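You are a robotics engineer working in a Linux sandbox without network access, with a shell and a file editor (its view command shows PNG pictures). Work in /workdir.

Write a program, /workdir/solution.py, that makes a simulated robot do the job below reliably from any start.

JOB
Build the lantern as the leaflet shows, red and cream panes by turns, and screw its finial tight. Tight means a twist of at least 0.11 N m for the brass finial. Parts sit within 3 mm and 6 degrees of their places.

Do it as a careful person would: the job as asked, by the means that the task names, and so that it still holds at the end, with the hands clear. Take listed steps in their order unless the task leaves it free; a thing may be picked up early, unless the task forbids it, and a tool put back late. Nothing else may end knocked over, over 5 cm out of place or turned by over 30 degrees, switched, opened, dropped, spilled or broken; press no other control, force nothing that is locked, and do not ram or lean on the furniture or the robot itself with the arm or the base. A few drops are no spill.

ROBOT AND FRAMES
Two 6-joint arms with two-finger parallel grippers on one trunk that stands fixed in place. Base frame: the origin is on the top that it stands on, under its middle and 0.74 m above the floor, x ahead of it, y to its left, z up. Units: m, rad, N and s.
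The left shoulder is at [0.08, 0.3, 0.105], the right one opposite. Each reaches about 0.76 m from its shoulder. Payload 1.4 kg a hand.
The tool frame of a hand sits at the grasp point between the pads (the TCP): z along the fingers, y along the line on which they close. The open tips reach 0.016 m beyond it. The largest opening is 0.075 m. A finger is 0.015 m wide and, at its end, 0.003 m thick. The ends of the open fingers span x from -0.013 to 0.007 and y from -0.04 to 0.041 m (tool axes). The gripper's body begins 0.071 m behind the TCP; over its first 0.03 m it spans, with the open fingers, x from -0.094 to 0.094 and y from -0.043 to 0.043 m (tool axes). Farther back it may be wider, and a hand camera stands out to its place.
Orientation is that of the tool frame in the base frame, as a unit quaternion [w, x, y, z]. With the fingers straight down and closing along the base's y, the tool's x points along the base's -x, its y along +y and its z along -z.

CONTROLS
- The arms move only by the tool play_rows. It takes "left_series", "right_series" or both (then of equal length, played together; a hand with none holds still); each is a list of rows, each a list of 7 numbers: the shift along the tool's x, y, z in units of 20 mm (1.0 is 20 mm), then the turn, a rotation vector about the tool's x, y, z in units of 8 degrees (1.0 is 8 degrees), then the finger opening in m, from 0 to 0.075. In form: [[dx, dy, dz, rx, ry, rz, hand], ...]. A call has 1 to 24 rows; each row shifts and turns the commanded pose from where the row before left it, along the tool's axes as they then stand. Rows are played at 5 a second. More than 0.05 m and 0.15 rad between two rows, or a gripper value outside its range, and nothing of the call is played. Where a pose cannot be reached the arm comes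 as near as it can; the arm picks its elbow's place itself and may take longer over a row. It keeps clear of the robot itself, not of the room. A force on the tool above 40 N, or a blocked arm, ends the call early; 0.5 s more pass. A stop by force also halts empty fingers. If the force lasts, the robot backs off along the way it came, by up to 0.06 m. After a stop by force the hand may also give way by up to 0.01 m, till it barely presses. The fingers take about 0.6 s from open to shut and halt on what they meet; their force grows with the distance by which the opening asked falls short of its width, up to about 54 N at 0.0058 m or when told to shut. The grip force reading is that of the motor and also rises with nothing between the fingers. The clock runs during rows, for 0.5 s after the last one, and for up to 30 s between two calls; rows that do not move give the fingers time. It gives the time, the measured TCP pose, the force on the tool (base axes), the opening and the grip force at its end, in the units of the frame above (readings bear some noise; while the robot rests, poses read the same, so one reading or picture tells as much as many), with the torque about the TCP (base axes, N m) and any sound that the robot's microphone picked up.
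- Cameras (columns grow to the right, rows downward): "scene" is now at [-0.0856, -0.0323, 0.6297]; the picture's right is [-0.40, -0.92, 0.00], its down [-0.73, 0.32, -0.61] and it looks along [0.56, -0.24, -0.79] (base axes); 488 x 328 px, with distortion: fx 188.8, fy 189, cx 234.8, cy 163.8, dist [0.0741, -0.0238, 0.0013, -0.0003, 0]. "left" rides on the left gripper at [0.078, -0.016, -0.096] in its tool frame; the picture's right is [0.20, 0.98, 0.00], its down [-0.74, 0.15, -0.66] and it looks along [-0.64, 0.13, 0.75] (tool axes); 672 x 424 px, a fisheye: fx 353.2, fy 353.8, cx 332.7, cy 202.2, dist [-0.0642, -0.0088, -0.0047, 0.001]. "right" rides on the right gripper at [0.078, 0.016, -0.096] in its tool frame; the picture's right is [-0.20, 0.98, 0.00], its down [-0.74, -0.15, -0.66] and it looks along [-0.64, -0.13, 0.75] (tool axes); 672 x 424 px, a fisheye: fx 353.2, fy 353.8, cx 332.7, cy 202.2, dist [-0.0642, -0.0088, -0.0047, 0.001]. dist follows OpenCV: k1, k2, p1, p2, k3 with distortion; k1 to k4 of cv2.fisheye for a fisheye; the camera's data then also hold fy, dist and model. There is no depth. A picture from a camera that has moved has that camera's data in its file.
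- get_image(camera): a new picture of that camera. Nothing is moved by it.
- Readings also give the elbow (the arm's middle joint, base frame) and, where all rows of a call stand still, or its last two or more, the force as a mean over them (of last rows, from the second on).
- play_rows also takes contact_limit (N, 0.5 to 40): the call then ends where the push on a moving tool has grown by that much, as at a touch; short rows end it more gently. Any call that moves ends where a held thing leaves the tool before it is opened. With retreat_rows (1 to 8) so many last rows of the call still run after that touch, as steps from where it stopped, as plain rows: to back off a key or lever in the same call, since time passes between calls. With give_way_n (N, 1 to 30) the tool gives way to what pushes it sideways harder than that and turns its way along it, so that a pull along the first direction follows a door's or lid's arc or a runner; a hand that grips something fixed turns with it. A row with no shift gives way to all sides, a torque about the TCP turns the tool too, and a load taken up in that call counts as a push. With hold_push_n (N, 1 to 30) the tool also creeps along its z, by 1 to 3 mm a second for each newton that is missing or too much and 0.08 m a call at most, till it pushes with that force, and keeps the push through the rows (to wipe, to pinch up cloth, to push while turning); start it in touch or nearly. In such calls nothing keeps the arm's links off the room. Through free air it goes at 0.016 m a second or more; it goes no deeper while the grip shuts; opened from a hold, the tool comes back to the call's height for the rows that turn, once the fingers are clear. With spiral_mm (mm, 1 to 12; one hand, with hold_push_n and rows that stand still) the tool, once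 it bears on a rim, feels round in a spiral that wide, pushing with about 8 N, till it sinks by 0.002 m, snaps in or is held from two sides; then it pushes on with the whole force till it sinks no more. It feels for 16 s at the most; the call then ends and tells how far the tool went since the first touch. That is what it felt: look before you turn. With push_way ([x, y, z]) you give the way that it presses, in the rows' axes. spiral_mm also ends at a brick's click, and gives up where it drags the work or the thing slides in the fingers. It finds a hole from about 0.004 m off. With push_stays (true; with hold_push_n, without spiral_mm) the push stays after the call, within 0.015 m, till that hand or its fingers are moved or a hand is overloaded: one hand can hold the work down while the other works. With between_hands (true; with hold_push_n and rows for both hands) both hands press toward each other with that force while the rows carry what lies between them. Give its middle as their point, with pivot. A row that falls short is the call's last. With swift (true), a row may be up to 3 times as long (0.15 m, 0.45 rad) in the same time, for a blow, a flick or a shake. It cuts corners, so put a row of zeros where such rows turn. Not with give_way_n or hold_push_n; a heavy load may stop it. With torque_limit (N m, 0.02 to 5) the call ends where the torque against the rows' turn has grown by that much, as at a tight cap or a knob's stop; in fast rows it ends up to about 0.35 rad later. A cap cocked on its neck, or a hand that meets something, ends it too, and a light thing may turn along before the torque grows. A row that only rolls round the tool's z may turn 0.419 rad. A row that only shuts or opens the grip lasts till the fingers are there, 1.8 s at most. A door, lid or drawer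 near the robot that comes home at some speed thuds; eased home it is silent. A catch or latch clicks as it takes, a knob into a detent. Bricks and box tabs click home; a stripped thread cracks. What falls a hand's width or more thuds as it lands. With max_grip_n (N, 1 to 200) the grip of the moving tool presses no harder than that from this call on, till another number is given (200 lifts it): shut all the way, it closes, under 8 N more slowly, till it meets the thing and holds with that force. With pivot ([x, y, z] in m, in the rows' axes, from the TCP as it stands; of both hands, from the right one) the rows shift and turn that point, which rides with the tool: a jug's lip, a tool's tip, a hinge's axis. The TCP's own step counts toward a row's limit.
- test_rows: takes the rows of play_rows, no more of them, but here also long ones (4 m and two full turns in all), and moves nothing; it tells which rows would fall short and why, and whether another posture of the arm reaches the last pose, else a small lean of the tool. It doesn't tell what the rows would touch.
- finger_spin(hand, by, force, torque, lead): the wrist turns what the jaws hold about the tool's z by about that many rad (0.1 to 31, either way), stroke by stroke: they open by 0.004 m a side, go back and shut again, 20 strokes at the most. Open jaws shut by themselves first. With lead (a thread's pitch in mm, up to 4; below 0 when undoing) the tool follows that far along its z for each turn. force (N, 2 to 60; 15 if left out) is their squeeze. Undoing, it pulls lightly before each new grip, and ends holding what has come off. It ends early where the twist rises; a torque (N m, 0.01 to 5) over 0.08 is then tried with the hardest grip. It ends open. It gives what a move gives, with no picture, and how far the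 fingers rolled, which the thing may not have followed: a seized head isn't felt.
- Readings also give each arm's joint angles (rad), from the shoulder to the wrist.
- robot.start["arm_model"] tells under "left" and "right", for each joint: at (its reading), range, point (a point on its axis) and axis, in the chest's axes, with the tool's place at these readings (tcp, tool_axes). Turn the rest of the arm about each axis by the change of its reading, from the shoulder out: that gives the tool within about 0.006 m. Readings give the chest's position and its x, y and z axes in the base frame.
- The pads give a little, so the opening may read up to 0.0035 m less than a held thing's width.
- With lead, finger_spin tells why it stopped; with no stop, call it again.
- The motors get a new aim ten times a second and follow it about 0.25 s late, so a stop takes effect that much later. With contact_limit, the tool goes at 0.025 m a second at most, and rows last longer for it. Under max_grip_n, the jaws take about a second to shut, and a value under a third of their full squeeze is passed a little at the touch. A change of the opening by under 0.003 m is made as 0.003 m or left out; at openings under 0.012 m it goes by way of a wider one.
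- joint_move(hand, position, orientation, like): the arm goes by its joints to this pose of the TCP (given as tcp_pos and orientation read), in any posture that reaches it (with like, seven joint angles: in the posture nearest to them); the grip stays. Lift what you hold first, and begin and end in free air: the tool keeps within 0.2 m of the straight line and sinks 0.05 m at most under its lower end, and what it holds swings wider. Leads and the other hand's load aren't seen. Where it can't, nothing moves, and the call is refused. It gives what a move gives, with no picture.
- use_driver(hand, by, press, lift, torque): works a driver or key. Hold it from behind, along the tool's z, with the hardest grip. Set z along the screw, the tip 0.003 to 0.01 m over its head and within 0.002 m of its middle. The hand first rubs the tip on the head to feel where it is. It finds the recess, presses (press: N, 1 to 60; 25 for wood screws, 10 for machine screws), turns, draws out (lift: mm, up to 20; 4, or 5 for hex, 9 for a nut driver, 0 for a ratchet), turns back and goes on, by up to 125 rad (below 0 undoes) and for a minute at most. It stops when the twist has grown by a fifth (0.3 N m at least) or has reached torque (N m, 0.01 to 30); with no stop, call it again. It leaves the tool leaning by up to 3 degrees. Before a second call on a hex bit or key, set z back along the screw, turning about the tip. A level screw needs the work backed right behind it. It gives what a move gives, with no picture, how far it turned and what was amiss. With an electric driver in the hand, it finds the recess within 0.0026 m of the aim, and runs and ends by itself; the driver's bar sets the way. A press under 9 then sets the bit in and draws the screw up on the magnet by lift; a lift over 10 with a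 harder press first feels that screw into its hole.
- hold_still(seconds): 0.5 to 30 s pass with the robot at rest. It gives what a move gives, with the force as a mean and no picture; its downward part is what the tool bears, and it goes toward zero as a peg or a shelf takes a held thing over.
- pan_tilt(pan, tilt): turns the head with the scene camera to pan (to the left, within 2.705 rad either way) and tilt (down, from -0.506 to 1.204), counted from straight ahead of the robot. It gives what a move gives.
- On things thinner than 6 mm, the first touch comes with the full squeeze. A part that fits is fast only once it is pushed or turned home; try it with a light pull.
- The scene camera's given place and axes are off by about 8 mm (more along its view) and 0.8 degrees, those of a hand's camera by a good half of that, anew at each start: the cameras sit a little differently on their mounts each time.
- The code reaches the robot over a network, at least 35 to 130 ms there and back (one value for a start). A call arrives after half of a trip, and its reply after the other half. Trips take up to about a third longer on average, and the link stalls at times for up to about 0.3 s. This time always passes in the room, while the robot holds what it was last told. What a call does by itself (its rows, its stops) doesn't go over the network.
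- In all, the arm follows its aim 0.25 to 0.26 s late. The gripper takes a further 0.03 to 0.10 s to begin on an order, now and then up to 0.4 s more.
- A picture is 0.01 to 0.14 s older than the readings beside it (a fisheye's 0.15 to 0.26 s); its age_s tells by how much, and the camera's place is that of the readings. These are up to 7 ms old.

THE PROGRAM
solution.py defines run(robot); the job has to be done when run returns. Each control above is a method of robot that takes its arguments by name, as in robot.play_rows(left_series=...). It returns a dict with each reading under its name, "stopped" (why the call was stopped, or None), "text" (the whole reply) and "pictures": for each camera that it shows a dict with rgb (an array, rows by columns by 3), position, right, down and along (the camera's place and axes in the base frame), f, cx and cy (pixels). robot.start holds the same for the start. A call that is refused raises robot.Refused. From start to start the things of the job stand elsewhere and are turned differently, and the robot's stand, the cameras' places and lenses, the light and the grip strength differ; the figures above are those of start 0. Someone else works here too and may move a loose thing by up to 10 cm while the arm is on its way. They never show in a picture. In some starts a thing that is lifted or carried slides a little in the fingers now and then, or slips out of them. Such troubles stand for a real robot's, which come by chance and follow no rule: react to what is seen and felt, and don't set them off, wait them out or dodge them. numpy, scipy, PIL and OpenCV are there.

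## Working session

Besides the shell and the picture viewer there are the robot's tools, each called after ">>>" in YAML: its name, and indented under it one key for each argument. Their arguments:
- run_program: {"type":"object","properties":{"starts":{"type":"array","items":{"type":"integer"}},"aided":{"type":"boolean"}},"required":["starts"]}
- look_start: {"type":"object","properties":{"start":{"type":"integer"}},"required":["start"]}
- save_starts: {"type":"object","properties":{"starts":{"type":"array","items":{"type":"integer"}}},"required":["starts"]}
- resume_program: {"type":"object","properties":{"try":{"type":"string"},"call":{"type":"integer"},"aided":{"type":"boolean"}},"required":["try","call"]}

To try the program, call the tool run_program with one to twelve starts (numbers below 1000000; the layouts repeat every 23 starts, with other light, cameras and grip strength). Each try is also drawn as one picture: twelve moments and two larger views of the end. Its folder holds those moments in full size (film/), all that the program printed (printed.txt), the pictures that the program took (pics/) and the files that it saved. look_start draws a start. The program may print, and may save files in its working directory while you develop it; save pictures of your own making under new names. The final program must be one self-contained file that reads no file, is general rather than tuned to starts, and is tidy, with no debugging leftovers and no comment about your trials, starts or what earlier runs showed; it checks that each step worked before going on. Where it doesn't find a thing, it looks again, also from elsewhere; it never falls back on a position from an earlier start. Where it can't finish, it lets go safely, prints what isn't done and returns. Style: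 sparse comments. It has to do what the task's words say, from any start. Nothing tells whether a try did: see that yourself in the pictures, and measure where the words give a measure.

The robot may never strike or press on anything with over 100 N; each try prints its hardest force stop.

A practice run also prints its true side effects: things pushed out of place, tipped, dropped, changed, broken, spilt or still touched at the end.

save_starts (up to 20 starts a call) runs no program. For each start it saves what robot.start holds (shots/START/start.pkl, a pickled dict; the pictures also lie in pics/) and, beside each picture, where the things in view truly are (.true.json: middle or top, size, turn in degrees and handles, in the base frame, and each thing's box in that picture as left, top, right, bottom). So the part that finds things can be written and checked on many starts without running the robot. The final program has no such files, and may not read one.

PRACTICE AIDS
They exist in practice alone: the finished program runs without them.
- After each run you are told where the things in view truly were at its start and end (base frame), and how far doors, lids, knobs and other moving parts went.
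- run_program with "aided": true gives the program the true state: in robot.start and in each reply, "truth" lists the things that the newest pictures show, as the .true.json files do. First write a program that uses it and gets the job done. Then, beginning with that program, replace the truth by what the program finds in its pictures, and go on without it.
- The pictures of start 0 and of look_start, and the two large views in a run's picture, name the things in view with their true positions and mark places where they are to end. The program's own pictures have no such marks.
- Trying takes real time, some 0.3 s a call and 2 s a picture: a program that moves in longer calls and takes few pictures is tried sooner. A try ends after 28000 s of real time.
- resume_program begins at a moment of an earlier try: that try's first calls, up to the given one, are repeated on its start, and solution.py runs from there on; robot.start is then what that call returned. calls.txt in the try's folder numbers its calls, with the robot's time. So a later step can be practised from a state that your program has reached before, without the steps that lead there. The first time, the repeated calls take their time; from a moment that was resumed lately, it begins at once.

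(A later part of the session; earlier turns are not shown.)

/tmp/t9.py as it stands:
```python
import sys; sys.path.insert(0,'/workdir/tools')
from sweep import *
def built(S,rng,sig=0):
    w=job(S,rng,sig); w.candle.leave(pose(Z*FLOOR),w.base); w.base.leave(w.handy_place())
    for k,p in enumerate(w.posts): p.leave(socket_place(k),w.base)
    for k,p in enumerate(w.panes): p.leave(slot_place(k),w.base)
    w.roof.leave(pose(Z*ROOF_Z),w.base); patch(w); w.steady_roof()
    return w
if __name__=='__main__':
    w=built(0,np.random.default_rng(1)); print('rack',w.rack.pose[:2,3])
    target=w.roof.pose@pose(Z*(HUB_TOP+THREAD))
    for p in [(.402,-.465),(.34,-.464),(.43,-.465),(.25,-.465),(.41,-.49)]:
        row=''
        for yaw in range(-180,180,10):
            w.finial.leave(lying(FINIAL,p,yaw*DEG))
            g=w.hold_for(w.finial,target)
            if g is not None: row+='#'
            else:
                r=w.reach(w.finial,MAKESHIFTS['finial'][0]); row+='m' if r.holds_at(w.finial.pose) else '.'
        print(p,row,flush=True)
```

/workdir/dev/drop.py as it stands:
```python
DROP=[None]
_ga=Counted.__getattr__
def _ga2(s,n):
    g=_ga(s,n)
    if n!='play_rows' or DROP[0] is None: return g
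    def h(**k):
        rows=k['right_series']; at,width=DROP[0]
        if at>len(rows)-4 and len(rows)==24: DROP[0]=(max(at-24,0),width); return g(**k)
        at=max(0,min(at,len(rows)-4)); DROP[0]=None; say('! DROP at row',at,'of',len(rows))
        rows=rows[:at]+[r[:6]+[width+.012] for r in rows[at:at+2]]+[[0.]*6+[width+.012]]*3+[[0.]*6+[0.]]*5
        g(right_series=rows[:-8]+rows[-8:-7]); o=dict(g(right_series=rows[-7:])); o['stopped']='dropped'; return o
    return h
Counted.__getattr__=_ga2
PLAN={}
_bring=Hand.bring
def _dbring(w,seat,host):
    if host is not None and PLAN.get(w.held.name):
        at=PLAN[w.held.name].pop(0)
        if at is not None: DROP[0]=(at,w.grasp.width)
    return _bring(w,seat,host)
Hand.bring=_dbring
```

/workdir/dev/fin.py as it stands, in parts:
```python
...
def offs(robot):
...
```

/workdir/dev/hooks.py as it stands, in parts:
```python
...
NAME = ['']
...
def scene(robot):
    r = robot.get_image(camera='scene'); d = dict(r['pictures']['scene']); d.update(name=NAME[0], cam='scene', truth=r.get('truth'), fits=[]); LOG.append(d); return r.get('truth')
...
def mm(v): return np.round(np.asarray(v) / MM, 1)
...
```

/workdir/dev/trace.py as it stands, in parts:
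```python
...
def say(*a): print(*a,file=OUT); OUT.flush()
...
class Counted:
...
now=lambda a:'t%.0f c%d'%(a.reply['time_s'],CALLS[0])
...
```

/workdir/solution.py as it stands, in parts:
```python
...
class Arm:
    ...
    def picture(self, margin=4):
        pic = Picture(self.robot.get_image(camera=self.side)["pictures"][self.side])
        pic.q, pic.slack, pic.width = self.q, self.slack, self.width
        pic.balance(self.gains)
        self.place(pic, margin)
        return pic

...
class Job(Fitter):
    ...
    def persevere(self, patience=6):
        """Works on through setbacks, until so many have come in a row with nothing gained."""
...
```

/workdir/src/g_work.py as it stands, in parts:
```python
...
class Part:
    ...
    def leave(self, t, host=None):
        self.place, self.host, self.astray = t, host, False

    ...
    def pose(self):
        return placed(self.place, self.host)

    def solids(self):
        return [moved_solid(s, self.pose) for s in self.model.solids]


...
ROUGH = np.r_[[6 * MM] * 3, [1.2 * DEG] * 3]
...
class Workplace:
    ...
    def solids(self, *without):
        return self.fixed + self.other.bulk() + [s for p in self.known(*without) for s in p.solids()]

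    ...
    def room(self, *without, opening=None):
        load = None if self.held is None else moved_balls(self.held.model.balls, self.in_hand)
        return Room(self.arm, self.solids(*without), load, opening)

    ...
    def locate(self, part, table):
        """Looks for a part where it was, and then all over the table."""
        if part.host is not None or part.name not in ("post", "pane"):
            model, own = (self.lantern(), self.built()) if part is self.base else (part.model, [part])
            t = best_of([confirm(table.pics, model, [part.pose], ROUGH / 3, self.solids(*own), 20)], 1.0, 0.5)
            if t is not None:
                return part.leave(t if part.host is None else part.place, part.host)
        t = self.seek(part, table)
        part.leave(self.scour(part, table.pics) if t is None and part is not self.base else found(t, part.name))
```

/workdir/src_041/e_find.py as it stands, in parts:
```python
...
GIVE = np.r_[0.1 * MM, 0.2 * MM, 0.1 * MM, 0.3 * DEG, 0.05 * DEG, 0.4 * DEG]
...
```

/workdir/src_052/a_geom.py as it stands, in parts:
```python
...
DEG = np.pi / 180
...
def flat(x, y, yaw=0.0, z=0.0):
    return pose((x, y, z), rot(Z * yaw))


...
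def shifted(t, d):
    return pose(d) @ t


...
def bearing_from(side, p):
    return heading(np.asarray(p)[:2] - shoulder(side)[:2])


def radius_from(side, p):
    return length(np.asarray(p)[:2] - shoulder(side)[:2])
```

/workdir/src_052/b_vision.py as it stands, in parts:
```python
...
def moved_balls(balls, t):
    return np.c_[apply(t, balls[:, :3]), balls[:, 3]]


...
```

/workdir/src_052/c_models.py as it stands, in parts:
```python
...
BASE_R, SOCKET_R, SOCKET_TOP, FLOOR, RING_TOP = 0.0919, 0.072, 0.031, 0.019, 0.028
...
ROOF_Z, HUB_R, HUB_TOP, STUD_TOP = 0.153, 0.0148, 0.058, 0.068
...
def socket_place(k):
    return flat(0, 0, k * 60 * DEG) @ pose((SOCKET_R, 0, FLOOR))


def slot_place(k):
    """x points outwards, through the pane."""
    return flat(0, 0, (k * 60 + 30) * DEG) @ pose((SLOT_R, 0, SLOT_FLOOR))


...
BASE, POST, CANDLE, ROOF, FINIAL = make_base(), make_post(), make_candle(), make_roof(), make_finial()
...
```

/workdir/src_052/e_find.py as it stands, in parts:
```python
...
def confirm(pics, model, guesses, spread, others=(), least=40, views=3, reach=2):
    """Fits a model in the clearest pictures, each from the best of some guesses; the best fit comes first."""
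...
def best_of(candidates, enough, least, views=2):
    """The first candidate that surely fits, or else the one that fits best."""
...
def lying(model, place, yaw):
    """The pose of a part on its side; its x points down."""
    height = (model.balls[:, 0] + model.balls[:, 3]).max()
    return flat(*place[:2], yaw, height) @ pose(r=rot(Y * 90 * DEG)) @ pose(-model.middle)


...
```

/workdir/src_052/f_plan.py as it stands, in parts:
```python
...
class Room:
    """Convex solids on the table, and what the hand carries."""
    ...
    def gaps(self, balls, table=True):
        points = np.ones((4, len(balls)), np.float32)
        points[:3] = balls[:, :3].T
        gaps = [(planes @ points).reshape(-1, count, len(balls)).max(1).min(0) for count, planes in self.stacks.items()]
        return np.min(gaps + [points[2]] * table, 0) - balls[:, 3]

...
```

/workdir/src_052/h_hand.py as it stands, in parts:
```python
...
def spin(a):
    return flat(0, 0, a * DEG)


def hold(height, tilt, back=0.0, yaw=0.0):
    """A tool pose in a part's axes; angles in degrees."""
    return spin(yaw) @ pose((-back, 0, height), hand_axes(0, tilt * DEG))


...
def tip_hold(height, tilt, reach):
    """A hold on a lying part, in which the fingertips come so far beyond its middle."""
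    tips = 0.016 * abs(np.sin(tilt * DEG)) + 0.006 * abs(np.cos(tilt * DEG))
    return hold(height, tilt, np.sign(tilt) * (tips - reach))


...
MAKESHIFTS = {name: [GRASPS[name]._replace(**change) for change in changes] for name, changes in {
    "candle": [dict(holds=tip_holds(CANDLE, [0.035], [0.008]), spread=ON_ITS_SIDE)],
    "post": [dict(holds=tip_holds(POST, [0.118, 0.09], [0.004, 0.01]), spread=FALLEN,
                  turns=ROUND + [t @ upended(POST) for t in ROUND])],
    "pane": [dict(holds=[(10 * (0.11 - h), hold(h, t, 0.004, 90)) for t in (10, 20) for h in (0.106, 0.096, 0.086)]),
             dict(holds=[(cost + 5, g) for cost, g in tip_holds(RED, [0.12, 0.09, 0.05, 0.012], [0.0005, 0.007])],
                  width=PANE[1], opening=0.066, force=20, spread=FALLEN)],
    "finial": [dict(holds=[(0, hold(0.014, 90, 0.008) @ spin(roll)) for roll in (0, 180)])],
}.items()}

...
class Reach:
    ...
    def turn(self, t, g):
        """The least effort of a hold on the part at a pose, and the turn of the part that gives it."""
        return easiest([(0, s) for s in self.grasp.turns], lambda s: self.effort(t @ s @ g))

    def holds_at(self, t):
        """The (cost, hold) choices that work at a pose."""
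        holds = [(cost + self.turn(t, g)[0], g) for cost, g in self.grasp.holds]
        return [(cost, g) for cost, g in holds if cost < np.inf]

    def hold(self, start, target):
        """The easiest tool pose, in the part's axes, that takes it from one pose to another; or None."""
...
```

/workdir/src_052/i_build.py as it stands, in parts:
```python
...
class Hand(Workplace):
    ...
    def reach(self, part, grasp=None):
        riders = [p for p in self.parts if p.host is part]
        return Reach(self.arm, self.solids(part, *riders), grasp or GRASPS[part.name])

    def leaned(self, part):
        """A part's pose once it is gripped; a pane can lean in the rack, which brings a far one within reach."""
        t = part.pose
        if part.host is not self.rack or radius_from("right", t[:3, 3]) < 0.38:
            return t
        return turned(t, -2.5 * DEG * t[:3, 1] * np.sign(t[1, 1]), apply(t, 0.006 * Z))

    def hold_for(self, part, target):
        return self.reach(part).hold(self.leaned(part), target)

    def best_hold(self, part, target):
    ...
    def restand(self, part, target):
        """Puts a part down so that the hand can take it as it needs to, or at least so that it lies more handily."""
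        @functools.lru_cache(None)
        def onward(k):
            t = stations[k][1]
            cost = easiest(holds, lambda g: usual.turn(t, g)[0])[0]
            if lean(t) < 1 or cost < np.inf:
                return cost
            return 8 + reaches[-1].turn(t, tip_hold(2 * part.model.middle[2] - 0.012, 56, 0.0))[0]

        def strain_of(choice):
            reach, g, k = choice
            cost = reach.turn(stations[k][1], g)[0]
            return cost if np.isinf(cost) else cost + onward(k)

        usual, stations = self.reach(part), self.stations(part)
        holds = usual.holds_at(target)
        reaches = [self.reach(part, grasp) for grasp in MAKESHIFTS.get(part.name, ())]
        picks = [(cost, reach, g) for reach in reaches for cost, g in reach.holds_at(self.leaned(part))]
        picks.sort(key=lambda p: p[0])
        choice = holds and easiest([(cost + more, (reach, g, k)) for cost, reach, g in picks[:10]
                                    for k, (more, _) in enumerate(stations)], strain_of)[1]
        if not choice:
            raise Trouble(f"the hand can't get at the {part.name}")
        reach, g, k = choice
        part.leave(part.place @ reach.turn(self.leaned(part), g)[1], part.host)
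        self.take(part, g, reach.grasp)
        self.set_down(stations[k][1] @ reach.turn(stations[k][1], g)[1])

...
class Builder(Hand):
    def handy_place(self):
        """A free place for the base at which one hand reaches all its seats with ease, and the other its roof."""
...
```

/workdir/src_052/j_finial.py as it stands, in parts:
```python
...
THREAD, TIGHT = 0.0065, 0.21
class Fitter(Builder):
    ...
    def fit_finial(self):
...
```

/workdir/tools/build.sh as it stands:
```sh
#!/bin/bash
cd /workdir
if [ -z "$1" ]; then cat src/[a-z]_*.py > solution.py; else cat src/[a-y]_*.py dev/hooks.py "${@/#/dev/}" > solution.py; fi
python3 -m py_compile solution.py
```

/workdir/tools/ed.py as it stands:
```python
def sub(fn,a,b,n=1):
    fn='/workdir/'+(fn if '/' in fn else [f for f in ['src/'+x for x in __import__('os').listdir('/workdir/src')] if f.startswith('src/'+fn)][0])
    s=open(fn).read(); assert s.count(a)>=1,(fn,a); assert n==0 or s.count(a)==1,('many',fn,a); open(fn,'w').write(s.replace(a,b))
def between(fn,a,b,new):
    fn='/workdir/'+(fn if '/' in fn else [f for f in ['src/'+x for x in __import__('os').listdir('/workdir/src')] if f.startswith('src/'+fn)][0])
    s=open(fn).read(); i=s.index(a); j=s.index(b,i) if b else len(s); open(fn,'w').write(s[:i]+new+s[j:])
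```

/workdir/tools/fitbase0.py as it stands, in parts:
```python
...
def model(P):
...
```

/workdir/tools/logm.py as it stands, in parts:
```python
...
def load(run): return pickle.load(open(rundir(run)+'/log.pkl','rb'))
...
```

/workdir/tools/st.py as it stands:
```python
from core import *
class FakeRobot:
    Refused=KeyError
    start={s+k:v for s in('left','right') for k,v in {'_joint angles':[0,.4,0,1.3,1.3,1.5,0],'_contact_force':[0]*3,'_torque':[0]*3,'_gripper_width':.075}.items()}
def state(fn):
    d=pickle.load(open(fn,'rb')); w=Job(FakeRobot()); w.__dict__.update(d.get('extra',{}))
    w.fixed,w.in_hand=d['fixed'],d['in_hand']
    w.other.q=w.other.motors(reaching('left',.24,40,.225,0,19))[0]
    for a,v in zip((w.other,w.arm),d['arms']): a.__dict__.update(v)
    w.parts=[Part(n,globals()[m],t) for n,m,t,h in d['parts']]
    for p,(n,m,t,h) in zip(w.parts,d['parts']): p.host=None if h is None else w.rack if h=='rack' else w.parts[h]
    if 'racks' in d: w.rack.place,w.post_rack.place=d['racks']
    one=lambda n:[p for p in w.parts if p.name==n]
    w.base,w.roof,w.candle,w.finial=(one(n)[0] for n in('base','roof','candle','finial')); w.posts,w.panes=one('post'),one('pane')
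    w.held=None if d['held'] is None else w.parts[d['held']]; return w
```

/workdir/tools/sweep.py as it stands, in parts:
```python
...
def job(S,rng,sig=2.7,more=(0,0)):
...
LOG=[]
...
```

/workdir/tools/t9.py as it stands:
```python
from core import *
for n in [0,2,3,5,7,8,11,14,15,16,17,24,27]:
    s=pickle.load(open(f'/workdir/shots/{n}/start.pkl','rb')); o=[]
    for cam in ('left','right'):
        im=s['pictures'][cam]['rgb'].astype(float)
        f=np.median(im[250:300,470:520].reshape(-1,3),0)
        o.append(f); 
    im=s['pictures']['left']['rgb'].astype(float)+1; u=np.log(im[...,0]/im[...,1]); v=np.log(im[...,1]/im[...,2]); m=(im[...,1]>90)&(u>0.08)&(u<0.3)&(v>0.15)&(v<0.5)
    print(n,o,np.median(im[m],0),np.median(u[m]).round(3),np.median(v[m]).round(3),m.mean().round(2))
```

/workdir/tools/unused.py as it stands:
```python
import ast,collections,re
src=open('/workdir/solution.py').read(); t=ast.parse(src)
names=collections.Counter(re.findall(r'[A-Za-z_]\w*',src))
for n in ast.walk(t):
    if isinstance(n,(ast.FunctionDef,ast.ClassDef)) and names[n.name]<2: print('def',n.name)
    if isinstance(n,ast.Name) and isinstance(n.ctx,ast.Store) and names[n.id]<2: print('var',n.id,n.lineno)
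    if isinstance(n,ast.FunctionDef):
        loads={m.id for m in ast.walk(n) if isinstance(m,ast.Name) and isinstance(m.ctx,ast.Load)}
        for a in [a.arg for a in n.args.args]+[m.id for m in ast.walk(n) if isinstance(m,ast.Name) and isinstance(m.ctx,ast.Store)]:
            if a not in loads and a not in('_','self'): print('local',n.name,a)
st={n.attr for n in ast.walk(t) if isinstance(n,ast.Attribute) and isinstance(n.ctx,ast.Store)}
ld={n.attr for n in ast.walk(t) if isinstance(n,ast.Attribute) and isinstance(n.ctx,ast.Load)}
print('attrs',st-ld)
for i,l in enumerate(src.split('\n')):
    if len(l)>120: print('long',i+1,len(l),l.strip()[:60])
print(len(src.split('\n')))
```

View /workdir/view/b.png

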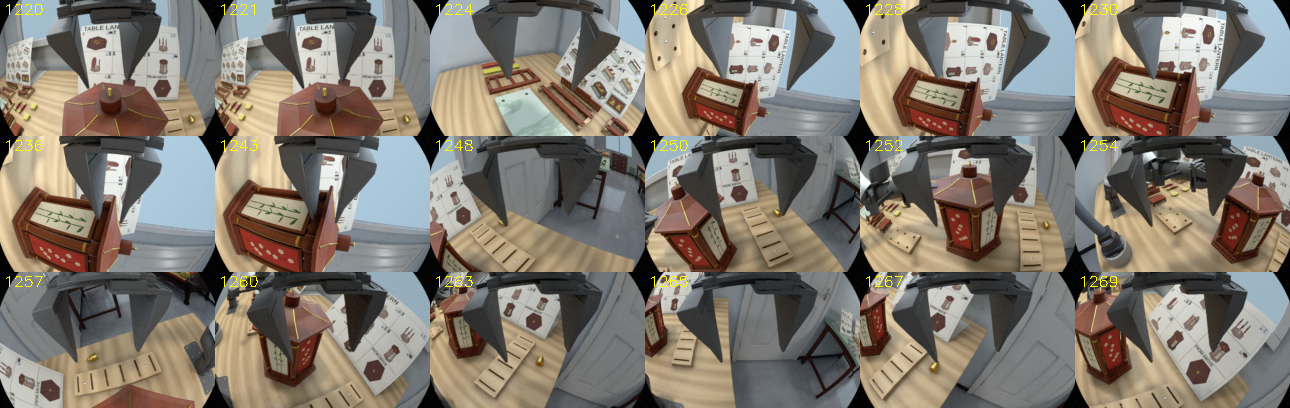

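```bash
cd /workdir; python3 - <<'E'
import sys; sys.path.insert(0,'tools')
from ed import *
sub('g_','''            t = best_of([confirm(table.pics, model, [part.pose], ROUGH / 3, self.solids(*own), 20)], 1.0, 0.5)
''','''            least = 0.33 if self.roof in own[1:] else 0.5
            t = best_of([confirm(table.pics, model, [part.pose], ROUGH / 3, self.solids(*own), 20)], 1.0, least)
''')
sub('i_','''    def hold_for(self, part, target):
        return self.reach(part).hold(self.leaned(part), target)
''','''    def resting(self, part):
        """The pose for which a hold is chosen; a part may seem sunk into the table by some millimetres."""
        balls = moved_balls(part.model.balls, part.pose)
        return shifted(self.leaned(part), Z * max(0.0, (balls[:, 3] - balls[:, 2]).max()))

    def hold_for(self, part, target):
        return self.reach(part).hold(self.resting(part), target)
''')
sub('i_','reach.holds_at(self.leaned(part))','reach.holds_at(self.resting(part))')
sub('i_','reach.turn(self.leaned(part), g)','reach.turn(self.resting(part), g)')
E
grep -n "self.parts = \|self.parts.append\|def built" -A1 src/g_work.py
cat > /tmp/t16.py <<'E'
import sys; sys.path.insert(0,'/tmp')
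from t9 import *
for S in map(int,sys.argv[1:]):
    w=built(S,np.random.default_rng(1)); print(S,'rack',w.rack.pose[:2,3],'headings -180..170')
    target=w.roof.pose@pose(Z*(HUB_TOP+THREAD)); x0,y0=w.rack.pose[:2,3]
    r=w.reach(w.finial,MAKESHIFTS['finial'][0]); u=w.reach(w.finial); holds=u.holds_at(target)
    for dx in(-.16,-.11,0,.07,.1,.13):
      for dy in(-.06,-.082,-.122):
        row=''
        for yaw in range(-180,180,10):
            t=lying(FINIAL,(x0+dx,y0+dy),yaw*DEG)
            row+='#' if any(u.turn(t,g)[0]<np.inf for c,g in holds) else 'm' if any(r.turn(t,g)[0]<np.inf for c,g in r.grasp.holds) else '.'
        print('%5.2f %6.3f'%(dx,dy),row,flush=True)
E
(python3 /tmp/t16.py 0 15 > /tmp/o1.txt &  python3 /tmp/t16.py 11 17 > /tmp/o2.txt; wait); paste /tmp/o1.txt /tmp/o2.txt
```

```text
79:    def built(self):
80-        return [p for p in self.parts if self.base in (p, p.host)]
--
215:            self.parts.append(part)
216-        pics += self.pictures_of(apply(base.pose, 0.025 * Z), 5, (0.19,), [base])
--
233:        self.parts = loose + self.posts + self.panes
234-        leaflet = pose(X * (self.panes[-1].pose[0, 3] + 0.062), rot(Y * 15 * DEG))
0 rack [ 0.3423 -0.382 ] headings -180..170	11 rack [ 0.3423 -0.482 ] headings -180..170
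-0.16 -0.060 ###########################mmmmmmmmm	-0.16 -0.060 ##########################mmmmmmmm##
-0.16 -0.082 ###########################mmmmmmmm#	-0.16 -0.082 ##########################mmmmmmmm##
-0.16 -0.122 ###########################mmmmmmm##	-0.16 -0.122 ########mmmmmmm##########mmmmmmmmm##
-0.11 -0.060 .......m###m...........mmmmmmmmm....	-0.11 -0.060 .......m###m...........mmmmmmmmm....
-0.11 -0.082 ############################mmmmmmmm	-0.11 -0.082 ##########mmmmm###########mmmmmmmmm#
-0.11 -0.122 ###########################mmmmmmmm#	-0.11 -0.122 ########mmmmmmmmm#########mmmmmmmmm#
 0.00 -0.060 .......m###m...........mmmmmmmmm....	 0.00 -0.060 .......m#mmm...........mmmmmmmmm....
 0.00 -0.082 mm##########mmmmmmm##########mmmmmmm	 0.00 -0.082 m#######mmmmmmmmmmmm#######mmmmmmmmm
 0.00 -0.122 mm########mmmmmmmmm#########mmmmmmmm	 0.00 -0.122 m######mmmmmmmmmmmmmm######mmmmmmmmm
 0.07 -0.060 .......m###m...........mmmmmmmmm....	 0.07 -0.060 .......mmmmm...........mmmmmmmmm....
 0.07 -0.082 mmm#######mmmmmmmmmmmmm######mmmmmmm	 0.07 -0.082 mm#####mmmmmmmmmmmmmmmm#####mmmmmmmm
 0.07 -0.122 mm#######mmmmmmmmmmmmmm#####mmmmmmmm	 0.07 -0.122 .m####mmmmm.......mmmmm####.........
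 0.10 -0.060 .......m##mm...........mmmmmmm......	 0.10 -0.060 .......mmmmm...........mmmmmmm......
 0.10 -0.082 ...######mmmm.....m...mmmm###m......	 0.10 -0.082 ..#####mmmmm......m..mmmmm##........
 0.10 -0.122 ...#####mmmmm.....m..mmmmm###m......	 0.10 -0.122 ..####mmm...........mmmmmm#.........
 0.13 -0.060 .......m#mm.............mmmm#.......	 0.13 -0.060 .......mmm..............mmmm........
 0.13 -0.082 ...######mm.............mmmm#.......	 0.13 -0.082 ...###...m..............m...........
 0.13 -0.122 ...#####mm..............mmmm#.......	 0.13 -0.122 ..###...............................
15 rack [ 0.2923 -0.532 ] headings -180..170	17 rack [ 0.3423 -0.332 ] headings -180..170
-0.16 -0.060 ##########mm############mmmmmmmmm###	-0.16 -0.060 mmm########################mmmmm....
-0.16 -0.082 ########mmmmmm##########mmmmmmmmm###	-0.16 -0.082 mm#########################mmmmmmmmm
-0.16 -0.122 ######mmmmmmmmmm########mmmmmmmmm###	-0.16 -0.122 ###########################mmmmmmmmm
-0.11 -0.060 .......m#mmm...........mmmmmmmmm....	-0.11 -0.060 .......m###m...........mmmmmmmmm....
-0.11 -0.082 ########mmmmmmmm#########mmmmmmmmm##	-0.11 -0.082 m############################mmmmmmm
-0.11 -0.122 ######mmmmmmmmmmm########mmmmmmmmm##	-0.11 -0.122 #############################mmmmmmm
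 0.00 -0.060 .......mmmmm...........mmmmmmmmm....	 0.00 -0.060 .......m###m...........mmmmmmmmm....
 0.00 -0.082 #######mmmmmmmmmmmm#######mmmmmmmmmm	 0.00 -0.082 mmm############mmm###########mmmmmmm
 0.00 -0.122 ######mmmmmmmmmmmmmm######mmmmmmmmmm	 0.00 -0.122 mm###########mmmmmm##########mmmmmmm
 0.07 -0.060 .......mmmmm...........mmmmmmmmm....	 0.07 -0.060 .......m###m...........mmmmmmmmm....
 0.07 -0.082 m#####mmmmmmmmmmmmmmmmm####mmmmmmmmm	 0.07 -0.082 mmm########mmmmmmmmmmmm#######mmmmmm
 0.07 -0.122 .####mmmmm.......mmmmmm###m.........	 0.07 -0.122 mmm#######mmmmmmmmmmmmm######mmmmmmm
 0.10 -0.060 .......mmmmm...........mmmmmmm......	 0.10 -0.060 .......m###m...........mmmmmmm......
 0.10 -0.082 .#####mmmmmmm.....m.mmmmmm#mm.......	 0.10 -0.082 ....######mmm.....m...mmmm####......
 0.10 -0.122 .####mmm............mmmmmm#.........	 0.10 -0.122 ...#######mmm.....m...mmmm###m......
 0.13 -0.060 .......mmm..............mmmm........	 0.13 -0.060 .......m#mmm............mmmm##......
 0.13 -0.082 ..####.m................m...........	 0.13 -0.082 ....#####mm.............mmmm##......
 0.13 -0.122 .###................................	 0.13 -0.122 ....#####mm.............mmmm#.......
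```

```bash
cd /workdir; python3 - <<'E'
import sys; sys.path.insert(0,'tools')
from ed import *
sub('h_','''    "finial": [dict(holds=[(0, hold(0.014, 90, 0.008) @ spin(roll)) for roll in (0, 180)])],
''','''    "finial": [dict(holds=[(abs(t - 90) / 8, tip_hold(0.014, s * t, 0.008))
                           for t in (48, 62, 76, 90, 104, 118, 132) for s in (1, -1)])],
''')
E
sed -i 's/for dx in(-.16,-.11,0,.07,.1,.13)/for dx in(0,.07,.1,.13)/; s/for dy in(-.06,-.082,-.122)/for dy in(-.07,-.082,-.122)/' /tmp/t16.py
(python3 /tmp/t16.py 0 15 > /tmp/o1.txt &  python3 /tmp/t16.py 11 17 > /tmp/o2.txt; wait); paste /tmp/o1.txt /tmp/o2.txt
```

```text
0 rack [ 0.3423 -0.382 ] headings -180..170	11 rack [ 0.3423 -0.482 ] headings -180..170
 0.00 -0.070 mm###########mmmmmmmmmmm#####mmmmmmm	 0.00 -0.070 m########mmmmmmmmmmmmmmm###mmmmmmmmm
 0.00 -0.082 mm##########mmmmmmm##########mmmmmmm	 0.00 -0.082 m#######mmmmmmmmmmmm#######mmmmmmmmm
 0.00 -0.122 mm########mmmmmmmmm#########mmmmmmmm	 0.00 -0.122 m######mmmmmmmmmmmmmm######mmmmmmmmm
 0.07 -0.070 mmm#######mmmmmmmmmmmmmm#####mmmmmmm	 0.07 -0.070 mm######mmmmmmmmmmmmmmmm####mmmmmmmm
 0.07 -0.082 mmm#######mmmmmmmmmmmmm######mmmmmmm	 0.07 -0.082 mm#####mmmmmmmmmmmmmmmm#####mmmmmmmm
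 0.07 -0.122 mm#######mmmmmmmmmmmmmm#####mmmmmmmm	 0.07 -0.122 mm####mmmmmmmmmmmmmmmmm####mmmmmmmmm
 0.10 -0.070 mmm#######mmmmmmmmmmmmmmmm###mmmmmmm	 0.10 -0.070 mm#####mmmmmmmmmmmmmmmmmmm##mmmmmmmm
 0.10 -0.082 mmm######mmmmmmmmmmmmmmmmm###mmmmmmm	 0.10 -0.082 mm#####mmmmmmmmmmmmmmmmmmm##mmmmmmmm
 0.10 -0.122 mmm#####mmmmmmmmmmmmmmmmmm###mmmmmmm	 0.10 -0.122 mm####mmmmmmmmmmmmmmmmmmmm#mmmmmmmmm
 0.13 -0.070 mmmm#####mmmmmmmmmmmmmmmmmmm#mmmmmmm	 0.13 -0.070 mmm###mmmmmmmmmmmmmmmmmmmmmmmmmmmmmm
 0.13 -0.082 mmm######mmmmmmmmmmmmmmmmmmm#mmmmmmm	 0.13 -0.082 mmm###..mmmmmmmmmmmmmmmmmmmmmmmmmmmm
 0.13 -0.122 mmm#####mmmmmmmmmmmmmmmmmmmm#mmmmmmm	 0.13 -0.122 mm###...mmmmmmmmmmmmmmm...mmmmmmmmmm
15 rack [ 0.2923 -0.532 ] headings -180..170	17 rack [ 0.3423 -0.332 ] headings -180..170
 0.00 -0.070 #######mmmmmmmmmmmmmmmmm##mmmmmmmmmm	 0.00 -0.070 mmm#############m##mmmmm####mmmmmmmm
 0.00 -0.082 #######mmmmmmmmmmmm#######mmmmmmmmmm	 0.00 -0.082 mmm############mmm###########mmmmmmm
 0.00 -0.122 ######mmmmmmmmmmmmmm######mmmmmmmmmm	 0.00 -0.122 mm###########mmmmmm##########mmmmmmm
 0.07 -0.070 m######mmmmmmmmmmmmmmmmm###mmmmmmmmm	 0.07 -0.070 mmmm########mmmmmmmmmmmm######mmmmmm
 0.07 -0.082 m#####mmmmmmmmmmmmmmmmm####mmmmmmmmm	 0.07 -0.082 mmm########mmmmmmmmmmmm#######mmmmmm
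 0.07 -0.122 m####mmmmmmmmmmmmmmmmmm###mmmmmmmmmm	 0.07 -0.122 mmm#######mmmmmmmmmmmmm######mmmmmmm
 0.10 -0.070 m#####mmmmmmmmmmmmmmmmmmmm#mmmmmmmmm	 0.10 -0.070 mmmm#######mmmmmmmmmmmmmmm####mmmmmm
 0.10 -0.082 m#####mmmmmmmmmmmmmmmmmmmm#mmmmmmmmm	 0.10 -0.082 mmmm######mmmmmmmmmmmmmmmm####mmmmmm
 0.10 -0.122 m####mmmmmmmmmmmmmmmmmmmmm#mmmmmmmmm	 0.10 -0.122 mmm#######mmmmmmmmmmmmmmmm###mmmmmmm
 0.13 -0.070 mm####mmmmmmmmmmmmmmmmmmmmmmmmmmmmmm	 0.13 -0.070 mmmm#####mmmmmmmmmmmmmmmmmmm##mmmmmm
 0.13 -0.082 mm####.mmmmmmmmmmmmmmmmmmmmmmmmmmmmm	 0.13 -0.082 mmmm#####mmmmmmmmmmmmmmmmmmm##mmmmmm
 0.13 -0.122 m###....mmmmmmmmmmmmmm...mmmmmmmmmmm	 0.13 -0.122 mmmm#####mmmmmmmmmmmmmmmmmmm#mmmmmmm
```

```bash
cd /workdir; cat > /tmp/t17.py <<'E'
import sys; sys.path.insert(0,'/tmp')
from t9 import *
for seed in range(int(sys.argv[1]),int(sys.argv[2])):
    rng=np.random.default_rng(seed); S=[0,11,15,17][seed%4]; t0=time.time()
    w=built(S,rng,2.7); LOG.clear(); x0,y0=w.rack.pose[:2,3]
    dx,dy,yaw,dz=rng.uniform(.05,.11),rng.uniform(-.125,-.08),rng.choice([0,180])+rng.uniform(-50,30),rng.uniform(-.004,.002)
    w.finial.leave(shifted(lying(FINIAL,(x0+dx,y0+dy),yaw*DEG),Z*dz)); tk=w.take; used=[]
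    def take(p,g,gr): used.append('%.0f@r%.2f/b%.0f'%(np.arccos(-(p.pose@g)[2,2])/DEG,radius_from('right',p.pose[:3,3]),bearing_from('right',p.pose[:3,3])/DEG)); tk(p,g,gr)
    w.take=take
    try: w.fit_finial(); r='ok'
    except Trouble as e: r='FAIL %s'%e
    print(seed,S,'%.3f %.3f %.0f %.1f'%(dx,dy,yaw,dz*1e3),r,used,LOG,'%.0fs'%(time.time()-t0),flush=True)
E
(python3 /tmp/t17.py 0 14 > /tmp/o1.txt 2>&1 &  python3 /tmp/t17.py 14 28 > /tmp/o2.txt 2>&1; wait); cat /tmp/o1.txt /tmp/o2.txt
```

```text
0 0 0.052 -0.092 199 -0.8 ok ['0@r0.39/b-26', '32@r0.41/b13'] ['MAKESHIFT finial w25'] 29s
1 11 0.070 -0.090 -14 -3.2 ok ['0@r0.43/b-39', '38@r0.20/b-58'] ['MAKESHIFT finial w25'] 12s
2 15 0.090 -0.106 27 0.1 ok ['0@r0.46/b-49', '38@r0.23/b-75'] ['MAKESHIFT finial w25', 'stroke spare -0.006 clear 0.0111'] 15s
3 17 0.085 -0.092 153 -0.1 ok ['14@r0.42/b-18', '26@r0.41/b5'] ['MAKESHIFT finial w25'] 21s
4 0 0.097 -0.081 208 1.6 ok ['38@r0.42/b-22'] [] 5s
5 11 0.076 -0.081 18 -1.6 ok ['0@r0.43/b-39', '38@r0.20/b-58'] ['MAKESHIFT finial w25'] 12s
6 15 0.097 -0.123 18 -1.4 ok ['0@r0.48/b-49', '38@r0.23/b-75'] ['MAKESHIFT finial w25'] 15s
7 17 0.065 -0.105 -6 2.0 ok ['0@r0.35/b-23', '26@r0.41/b13'] ['MAKESHIFT finial w25'] 20s
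8 0 0.061 -0.116 164 -2.5 ok ['0@r0.40/b-31', '38@r0.27/b-36'] ['MAKESHIFT finial w25'] 17s
9 11 0.100 -0.081 -25 0.2 ok ['14@r0.44/b-36', '38@r0.20/b-58'] ['MAKESHIFT finial w25'] 15s
10 15 0.095 -0.088 -38 0.5 ok ['14@r0.43/b-46', '38@r0.20/b-74'] ['MAKESHIFT finial w25'] 13s
11 17 0.067 -0.119 4 -0.9 ok ['0@r0.36/b-25', '38@r0.37/b27'] ['MAKESHIFT finial w25'] 23s
12 0 0.056 -0.113 -14 -1.2 ok ['0@r0.37/b-31', '32@r0.41/b13'] ['MAKESHIFT finial w25'] 23s
13 11 0.055 -0.105 -17 -0.9 ok ['0@r0.43/b-40', '38@r0.20/b-58'] ['MAKESHIFT finial w25'] 13s
14 15 0.094 -0.107 148 -0.1 ok ['14@r0.49/b-45', '38@r0.23/b-75'] ['MAKESHIFT finial w25', 'stroke spare -0.006 clear 0.0111'] 15s
15 17 0.103 -0.107 -7 1.7 ok ['14@r0.38/b-21', '32@r0.41/b21'] ['MAKESHIFT finial w25'] 27s
16 0 0.109 -0.095 -18 -2.3 ok ['14@r0.40/b-25', '32@r0.41/b13'] ['MAKESHIFT finial w25'] 29s
17 11 0.100 -0.123 179 -4.0 ok ['14@r0.51/b-37', '38@r0.20/b-58'] ['MAKESHIFT finial w25'] 17s
18 15 0.104 -0.085 132 0.4 ok ['14@r0.48/b-44', '38@r0.23/b-75'] ['MAKESHIFT finial w25'] 18s
19 17 0.075 -0.097 180 -1.4 ok ['0@r0.39/b-19', '32@r0.41/b21'] ['MAKESHIFT finial w25'] 30s
20 0 0.054 -0.123 195 -4.0 ok ['0@r0.40/b-30', '32@r0.41/b13'] ['MAKESHIFT finial w25'] 29s
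21 11 0.063 -0.087 -32 -2.9 ok ['0@r0.42/b-38', '38@r0.20/b-58'] ['MAKESHIFT finial w25'] 12s
22 15 0.070 -0.115 -16 -3.4 ok ['0@r0.44/b-52', '38@r0.20/b-74'] ['MAKESHIFT finial w25'] 11s
23 17 0.077 -0.111 -7 0.1 ok ['0@r0.37/b-22', '26@r0.41/b5'] ['MAKESHIFT finial w25', 'stroke spare -0.006 clear 0.0111'] 21s
24 0 0.098 -0.098 157 -1.7 ok ['14@r0.45/b-25', '26@r0.41/b5'] ['MAKESHIFT finial w25'] 19s
25 11 0.097 -0.118 178 0.7 ok ['14@r0.50/b-37', '38@r0.20/b-58'] ['MAKESHIFT finial w25', 'stroke spare -0.006 clear 0.0111'] 12s
26 15 0.081 -0.116 174 1.1 ok ['0@r0.47/b-48', '38@r0.20/b-74'] ['MAKESHIFT finial w25'] 16s
27 17 0.104 -0.111 10 -2.4 ok ['14@r0.40/b-21', '38@r0.34/b13'] ['MAKESHIFT finial w25', 'stroke spare -0.002 clear 0.0111'] 20s
```

```bash
cd /workdir; cat > /tmp/t18.py <<'E'
import sys; sys.path.insert(0,'/workdir/tools')
from sweep import *
name,S=sys.argv[1],int(sys.argv[2]); w=job(S,np.random.default_rng(1),0); part=getattr(w,name)
if name=='roof':
    w.candle.leave(pose(Z*FLOOR),w.base); w.base.leave(w.handy_place())
    for k,p in enumerate(w.posts): p.leave(socket_place(k),w.base)
    for k,p in enumerate(w.panes): p.leave(slot_place(k),w.base)
    target=w.base.pose@pose(Z*ROOF_Z); ys=np.arange(-.14,.1,.02)
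else: target=w.base.pose@pose(Z*FLOOR); ys=np.arange(-.52,0.05,.03)
u=w.reach(part); holds=u.holds_at(target); room=Room(w.arm,w.solids(part)); print(name,S,'base',w.base.pose[:2,3],len(holds),'x .08 .. .48')
ms=[w.reach(part,g) for g in MAKESHIFTS.get(name,())]
for y in ys[::-1]:
    row=''
    for x in np.arange(.08,.49,.02):
        t=flat(x,y+w.rack.pose[1,3]+.382,.3)
        if room.gaps(moved_balls(part.model.balls,t),table=False).min()<.005 or radius_from('right',t[:3,3])<.09: row+=' '
        else: row+='#' if any(u.turn(t,g)[0]<np.inf for c,g in holds) else 'm' if any(r.turn(t,g)[0]<np.inf for r in ms for c,g in r.grasp.holds) else '.'
    print('%5.2f'%y,row,'|',flush=True)
E
(python3 /tmp/t18.py candle 0 > /tmp/o1.txt 2>&1 &  (python3 /tmp/t18.py roof 0; python3 /tmp/t18.py roof 17) > /tmp/o2.txt 2>&1; wait); paste /tmp/o1.txt /tmp/o2.txt
```

```text
candle 0 base [ 0.3748 -0.174 ] 5 x .08 .. .48	roof 0 base [ 0.3103 -0.1989] 15 x .08 .. .48
 0.05 ####m               m |	 0.08                       |
 0.02 #####               # |	 0.06                       |
-0.01 #####               # |	 0.04                       |
-0.04 #####               # |	 0.02                ###    |
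-0.07 #######m#m###    #### |	 0.00                ###    |
-0.10 ###########        ## |	-0.02                ###    |
-0.13 ###########         # |	-0.04                 ##    |
-0.16 ##########            |	-0.06                  #    |
-0.19 ##########            |	-0.08  #                    |
-0.22   #########         # |	-0.10  ##                   |
-0.25    ########        ## |	-0.12 ####                  |
-0.28     m################ |	-0.14 ####                  |
-0.31     .########m###mm## |	roof 17 base [ 0.2984 -0.1732] 15 x .08 .. .48
-0.34     m#                |	 0.08                       |
-0.37   ####                |	 0.06                       |
-0.40 #####m                |	 0.04                       |
-0.43 ######                |	 0.02                ###    |
-0.46 ############    ##### |	 0.00                ###    |
-0.49 ############   ###### |	-0.02                ###    |
-0.52 ##################### |	-0.04                ###    |
	-0.06                ###    |
	-0.08                 ##    |
	-0.10   #              #    |
	-0.12  ###                  |
	-0.14  ###                  |
```

```bash
cd /workdir; grep -H "left the tool" runs/*/trace.txt runs/*/printed.txt 2>/dev/null | cut -c1-110; echo; for f in runs/*/trace.txt; do n=$(grep -c "^TAKE" $f); [ $n -ge 10 ] && echo -n "$(basename $(dirname $f)):$n:$(grep -c '^! DROP' $f) "; done; echo; sed -n 128,145p runs/055_start66/calls.txt
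```

```text
runs/026_start0/trace.txt:   end [-3.2  1.9  2.2] lean 0.3 yaw 47.2 lag [0. 0. 0. 0. 0. 0.] F [ 2.4 -0.9  0.6]
runs/026_start0/trace.txt:   end [-1.6  0.7  4.2] lean 1.0 yaw 16.8 lag [0. 0. 0. 0. 0. 0.] F [ 0.7 -0.5  0.9]
runs/040_start17/trace.txt:   [put pane 761.1] stopped in row 6 (right hand): the held thing left the tool; th
runs/044_start34/trace.txt:   [put candle 103.5] stopped in row 4 (right hand): the held thing left the tool; 
runs/044_start34/trace.txt:   [set base 238.7] stopped in row 5 (right hand): the held thing left the tool; th
runs/054_start55/trace.txt:   [put candle 118.1] stopped in row 7 (right hand): the held thing left the tool; 
runs/026_start0/printed.txt:   [resume 1349.7] stopped in row 4 (right hand): the held thing left the tool; th
runs/026_start0/printed.txt:   [resume 1371.6] stopped in row 16 (right hand): the held thing left the tool; t

021_start0:13:0 034_start11:16:0 034_start2:13:0 034_start3:16:0 034_start5:16:0 034_start7:17:0 036_start8:16:0 040_start14:17:0 040_start15:15:0 040_start17:11:0 040_start2:11:0 040_start24:16:0 040_start27:17:0 040_start3:16:0 041_start17:14:0 041_start2:18:0 043_start2:14:2 044_start34:22:2 044_start38:10:0 047_start38:10:1 049_start46:21:2 049_start50:20:1 050_start48:10:1 051_start17:17:0 051_start48:10:1 054_start55:19:0 
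128 200.7 s play_rows
129 200.7 s get_image
130 202.9 s play_rows
131 203.0 s get_image
132 208.5 s play_rows
133 208.6 s get_image
134 210.8 s play_rows
135 210.9 s get_image
136 213.1 s play_rows
137 213.2 s get_image
138 215.8 s play_rows
139 215.9 s get_image
140 218.1 s play_rows
141 218.2 s get_image
142 220.6 s play_rows
143 220.7 s get_image
144 246.8 s play_rows
145 246.9 s get_image
```

```bash
cd /workdir; cat > dev/p23.py <<'E'
def probe(robot):
    robot=Counted(robot); w=Job(robot); NAME[0]='survey'
    class Enough(BaseException): pass
    rng=np.random.default_rng(int(abs(robot.start['truth'][0]['centre'][0])*1000)); dropped=set()
    _b=w.bring
    def bring(seat,host):
        p=w.held
        if p.name=='pane' and id(p) not in dropped and rng.random()<.85:
            PLAN['pane']=[int(rng.integers(3,8))]
        dropped.add(id(p)); return _b(seat,host)
    w.bring=bring
    _f=w.fill
    w.fill=lambda parts,seats:_f(parts,seats[:len(parts)])
    def sp(): raise Enough()
    w.straighten_panes=sp
    _r=w.regain
    def regain():
        T=scene(robot) or []; say('! truth',[(t['name'][:3],t['centre'],t['yaw'],t['tilt']) for t in T if t['name'].endswith('silk pane') and (t['tilt']>3 or abs(t['centre'][2]-.069)>.002 and abs(t['centre'][2]-.084)>.002)])
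        _r()
    w.regain=regain
    try:
        for n in range(4):
            w.persevere(3)
            bad=[p for p in w.panes if p.host is None and p is not w.held]
            say('! GIVE UP',[(mm(p.pose[:3,3]),p.astray) for p in bad])
            if not bad: break
            for p in bad:
                w.panes.remove(p); w.parts.remove(p)
                if not p.astray: w.fixed+=p.solids()
            w.rise=w.regain
    except Enough: pass
    except Exception as e:
        print('ERROR',NAME[0],repr(e)); say(traceback.format_exc()); w.arm.picture()
    say(offs(robot)); print(now(w.arm))
E
tools/build.sh; python3 tools/unused.py; cp solution.py /tmp/final_056.py; rm -rf src_056; cp -r src src_056; tools/build.sh trace.py fin.py drop.py p23.py
```

```text
def run
attrs set()
2712
```

>>> run_program:
  starts: [48,49]
  aided: true

```text
start 48: the program ran to its end; ended at 549 s after 378 calls; force stops 0; side effects: none; picture: runs/057_start48/film.png
truly, at the start (base frame, m): lantern base middle [0.409, -0.203, 0.016], turned 83.0 degrees; electric candle middle [0.261, -0.203, 0.033], turned -155.0 degrees; lantern post middle [0.207, 0.069, 0.075], turned -90.0 degrees; red silk pane middle [0.227, -0.382, 0.069], turned -90.0 degrees; lantern post middle [0.207, 0.023, 0.075], turned -90.0 degrees; cream silk pane middle [0.362, -0.382, 0.069], turned -90.0 degrees; lantern post middle [0.207, -0.023, 0.075], turned -90.0 degrees; red silk pane middle [0.272, -0.382, 0.069], turned -90.0 degrees; lantern post middle [0.253, 0.069, 0.075], turned -90.0 degrees; cream silk pane middle [0.407, -0.382, 0.069], turned -90.0 degrees; lantern post middle [0.253, 0.023, 0.075], turned -90.0 degrees; red silk pane middle [0.317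, -0.382, 0.069], turned -90.0 degrees; lantern post middle [0.253, -0.023, 0.075], turned -90.0 degrees; cream silk pane middle [0.452, -0.382, 0.069], turned -90.0 degrees; lantern roof middle [0.399, 0.027, 0.034], turned -99.0 degrees; model leg middle [0.367, 0.348, 0.033], turned -90.0 degrees
truly, at the end (base frame, m): lantern base middle [0.292, -0.2, 0.016], turned 85.0 degrees; electric candle middle [0.292, -0.2, 0.051], turned -176.0 degrees; lantern post middle [0.233, -0.159, 0.092], turned -140.0 degrees; red silk pane middle [0.137, -0.457, 0.003], turned 170.0 degrees; lantern post middle [0.299, -0.129, 0.092], turned -110.0 degrees; cream silk pane middle [0.362, -0.382, 0.069], turned -90.0 degrees; lantern post middle [0.357, -0.17, 0.092], turned -125.0 degrees; red silk pane middle [0.272, -0.382, 0.069], turned -90.0 degrees; lantern post middle [0.227, -0.231, 0.092], turned -125.0 degrees; cream silk pane middle [0.407, -0.382, 0.069], turned -90.0 degrees; lantern post middle [0.285, -0.272, 0.092], turned -140.0 degrees; red silk pane middle [0.317, -0.382, 0.069], turned -90.0 degrees; lantern post middle [0.351, -0.242, 0.092], turned -140.0 degrees; cream silk pane middle [0.452, -0.382, 0.069], turned -90.0 degrees; lantern roof middle [0.399, 0.027, 0.034], turned -99.0 degrees; brass finial middle [0.412, -0.493, 0.012], turned -87.0 degrees
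Setback: the pane is not where it was.
Setback: it found no way there; nothing moved.
Setback: it found no way there; nothing moved.
Setback: it found no way there; nothing moved.
Setback: it found no way there; nothing moved.
Setback: it found no way there; nothing moved.
t548 c373

start 49: the program ran to its end; ended at 2117 s after 1291 calls; force stops 0; side effects: none; picture: runs/057_start49/film.png
truly, at the start (base frame, m): lantern base middle [0.348, -0.185, 0.016], turned 87.0 degrees; electric candle middle [0.206, -0.153, 0.033], turned 88.0 degrees; lantern post middle [0.207, 0.069, 0.075], turned -90.0 degrees; red silk pane middle [0.227, -0.382, 0.069], turned -90.0 degrees; lantern post middle [0.207, 0.023, 0.075], turned -90.0 degrees; cream silk pane middle [0.362, -0.382, 0.069], turned -90.0 degrees; lantern post middle [0.207, -0.023, 0.075], turned -90.0 degrees; red silk pane middle [0.272, -0.382, 0.069], turned -90.0 degrees; lantern post middle [0.253, 0.069, 0.075], turned -90.0 degrees; cream silk pane middle [0.407, -0.382, 0.069], turned -90.0 degrees; lantern post middle [0.253, 0.023, 0.075], turned -90.0 degrees; red silk pane middle [0.317, -0.382, 0.069], turned -90.0 degrees; lantern post middle [0.253, -0.023, 0.075], turned -90.0 degrees; cream silk pane middle [0.452, -0.382, 0.069], turned -90.0 degrees; lantern roof middle [0.378, 0.026, 0.034], turned -91.0 degrees; brass finial middle [0.383, -0.504, 0.012], turned -41.0 degrees
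truly, at the end (base frame, m): lantern base middle [0.319, -0.197, 0.016], turned 82.0 degrees; electric candle middle [0.319, -0.197, 0.051], turned 62.0 degrees; lantern post middle [0.237, -0.319, 0.011], turned 117.0 degrees; red silk pane middle [0.227, -0.276, 0.003], turned 28.0 degrees; lantern post middle [0.376, -0.241, 0.092], turned 120.0 degrees; cream silk pane middle [0.28, -0.246, 0.084], turned -38.0 degrees; lantern post middle [0.385, -0.17, 0.092], turned -167.0 degrees; red silk pane middle [0.257, -0.189, 0.084], turned 82.0 degrees; lantern post middle [0.252, -0.224, 0.092], turned -128.0 degrees; cream silk pane middle [0.445, -0.145, 0.003], turned 56.0 degrees; lantern post middle [0.261, -0.153, 0.092], turned -128.0 degrees; red silk pane middle [0.344, -0.258, 0.084], turned 22.0 degrees; lantern post middle [0.328, -0.126, 0.092], turned -128.0 degrees; cream silk pane middle [0.452, -0.382, 0.069], turned -90.0 degrees; lantern roof middle [0.378, 0.026, 0.034], turned -91.0 degrees; brass finial middle [0.383, -0.504, 0.012], turned -41.0 degrees
Setback: the pane is not where it was.
Setback: the hand was stopped on its way.
Setback: the hand was stopped on its way.
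Setback: something is in the hand's way.
Setback: the hand can't get at the pane.
Setback: the hand can't get at the pane.
Setback: the hand can't get at the pane.
Setback: the hand was stopped on its way.
Setback: the hand was stopped on its way.
Setback: the pane is not where it was.
Setback: the hand can't get at the post.
Setback: the hand can't get at the post.
Setback: the hand can't get at the post.
Setback: the hand can't get at the post.
t2113 c1291
```

```bash
cd /workdir; tail -32 runs/057_start48/trace.txt | cut -c1-260; python3 - <<'E'
import pickle,numpy as np
np.set_printoptions(precision=2,suppress=True,linewidth=200)
R=pickle.load(open('/workdir/runs/057_start48/rec.pkl','rb'))
for r in R[-7:]: print(r['name'],r['t'],np.degrees(r['q']),None if r['aim'] is None else np.degrees(r['aim']),r['f'],r['g'],r['tool'][:3,3]*1e3,r['extra'])
E
```

```text
TAKE pane [ 243.6 -373.7] tilt 15 h 0.114 w 5 lean 0 t440 c322
  rack 65 [-1.  -1.4  0.6 -0.1  0.2 -0.1] 0.78/398
  rack 66 [ 0.5 -0.9  0.1 -0.3 -0.1  0.1] 0.80/387
  taken  0.0042 55.6
 PUT t458 c331
! DROP at row 5 of 24
   [put pane 471.9]
  DONE the pane is not where it was no truth
! Lost('the pane is not where it was') t474 c335 < work:2662 build_frame:2485 <lambda>:2919 fill:2423 install:2404 put:2300 bring:2916 _dbring:2905 bring:2243 travel:1651 check_grip:1658
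! truth [('red', [0.137, -0.457, 0.003], 170.0, 90)]
* regain t474 c336
  locate base  [ 1.9  1.9 -0.3  0.4 -0.1  0.4] None true-est [-14.6 -10.8  -0.1] tilt 0/0.6
  locate roof  [ 0.7  1.7  0.8  0.2 -0.1 -0.1] None true-est [ -9.2 -10.1  -0.8] tilt 0/0.2
  locate finial  [ 0.1 -1.8 -1.7 -0.  -0.1 -0. ] None no truth
  scour pane 68 80
   refine 13 [ 154.  -452.     2.5] -> [ 154.  -452.1    3.9] lean 90.3 0.79
   refine 13 [ 157.  -431.     2.5] -> [ 154.1 -452.1    3.9] lean 90.0 0.79
   refine 13 [ 154.  -437.    17.5] -> [ 154.  -452.1    3.9] lean 90.2 0.79
   refine 13 [ 151.  -458.    17.5] -> [ 154.  -452.1    3.9] lean 90.3 0.79
   refine 13 [ 158.4 -437.6   56.5] -> [ 153.5 -451.5    1.3] lean 89.8 0.57
   [regain 548.5] right hand out of reach, approached as far as the arm can: row 2 (row 2: the arm would meet the robot's body; short by 0.004 m and 0.122 rad)
! truth [('red', [0.137, -0.457, 0.003], 170.0, 90)]
* regain t548 c369
! GIVE UP [(array([ 165. , -387. ,    4.2]), False)]
! truth [('red', [0.137, -0.457, 0.003], 170.0, 90)]
* regain t548 c370
! truth [('red', [0.137, -0.457, 0.003], 170.0, 90)]
* regain t548 c371
! truth [('red', [0.137, -0.457, 0.003], 170.0, 90)]
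* regain t548 c372
! GIVE UP []
base [0.292, -0.2] 85.0 | po1 [0 0 0] 0 | pa2 [237  20 -81] 90 | po0 [-1 -1  0] 0 | pa3 [132 -13 -15] 0 | po5 [0 0 0] 0 | pa2 [ 98  88 -15] 0 | po2 [0 1 0] 0 | pa3 [151  27 -15] 0 | po3 [ 0 -1  0] 0 | pa3 [113 -54 -15] 0 | po4 [ 0 -1  0] 0 | pa3 [170  68 -15] 
regain 503.3 [-27.27 -13.12 100.61  82.28  96.6  -70.07] [-27.39 -11.98  98.73  82.83  96.66 -70.57] [-1.6  0.5 -0.3] 0.075 [ 252.7  -454.73  203.76] []
regain 505.6 [-61.19 -12.49  99.92  81.99  96.72 -68.58] [-61.7  -11.92  98.71  81.26  95.93 -68.41] [-0.7  2.3 -2.9] 0.075 [ 133.66 -538.97  204.76] []
regain 508.1 [-30.31   6.19  83.82  74.03  95.63 -73.22] [-29.97   6.91  82.84  73.34  95.17 -73.95] [-1.5  2.2 -0.3] 0.075 [ 344.71 -522.95  204.79] []
regain 510.4 [ -0.4    5.5   84.28  74.03  94.6  -74.48] [ -0.31   4.22  84.82  74.94  94.77 -74.17] [ 2.9 -0.2  1. ] 0.075 [ 417.62 -347.58  204.32] []
regain 513.4 [ 34.21   5.39  84.11  74.2   95.11 -73.51] [ 34.5    6.07  84.96  74.94  95.87 -72.69] [ 0.2 -0.7  1.7] 0.075 [ 381.84 -136.31  204.27] []
regain 547.4 [ -89.32  -24.98  139.17   70.87   65.37 -113.1 ] [ -89.94  -25.31  140.07   69.99   64.19 -115.04] [-0.2 -1.5  1.4] 0.075 [ 102.62 -466.35   62.51] []
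regain 548.5 [ -84.11  -23.78  138.83   71.1    68.18 -107.2 ] [-34.    -7.19 125.96  73.18 109.64 -33.21] [-0.5  1.1  0.2] 0.075 [ 107.41 -458.61   58.81] ["right hand out of reach, approached as far as the arm can: row 2 (row 2: the arm would meet the robot's body; short by 0.004 m and 0.122 rad)"]
```

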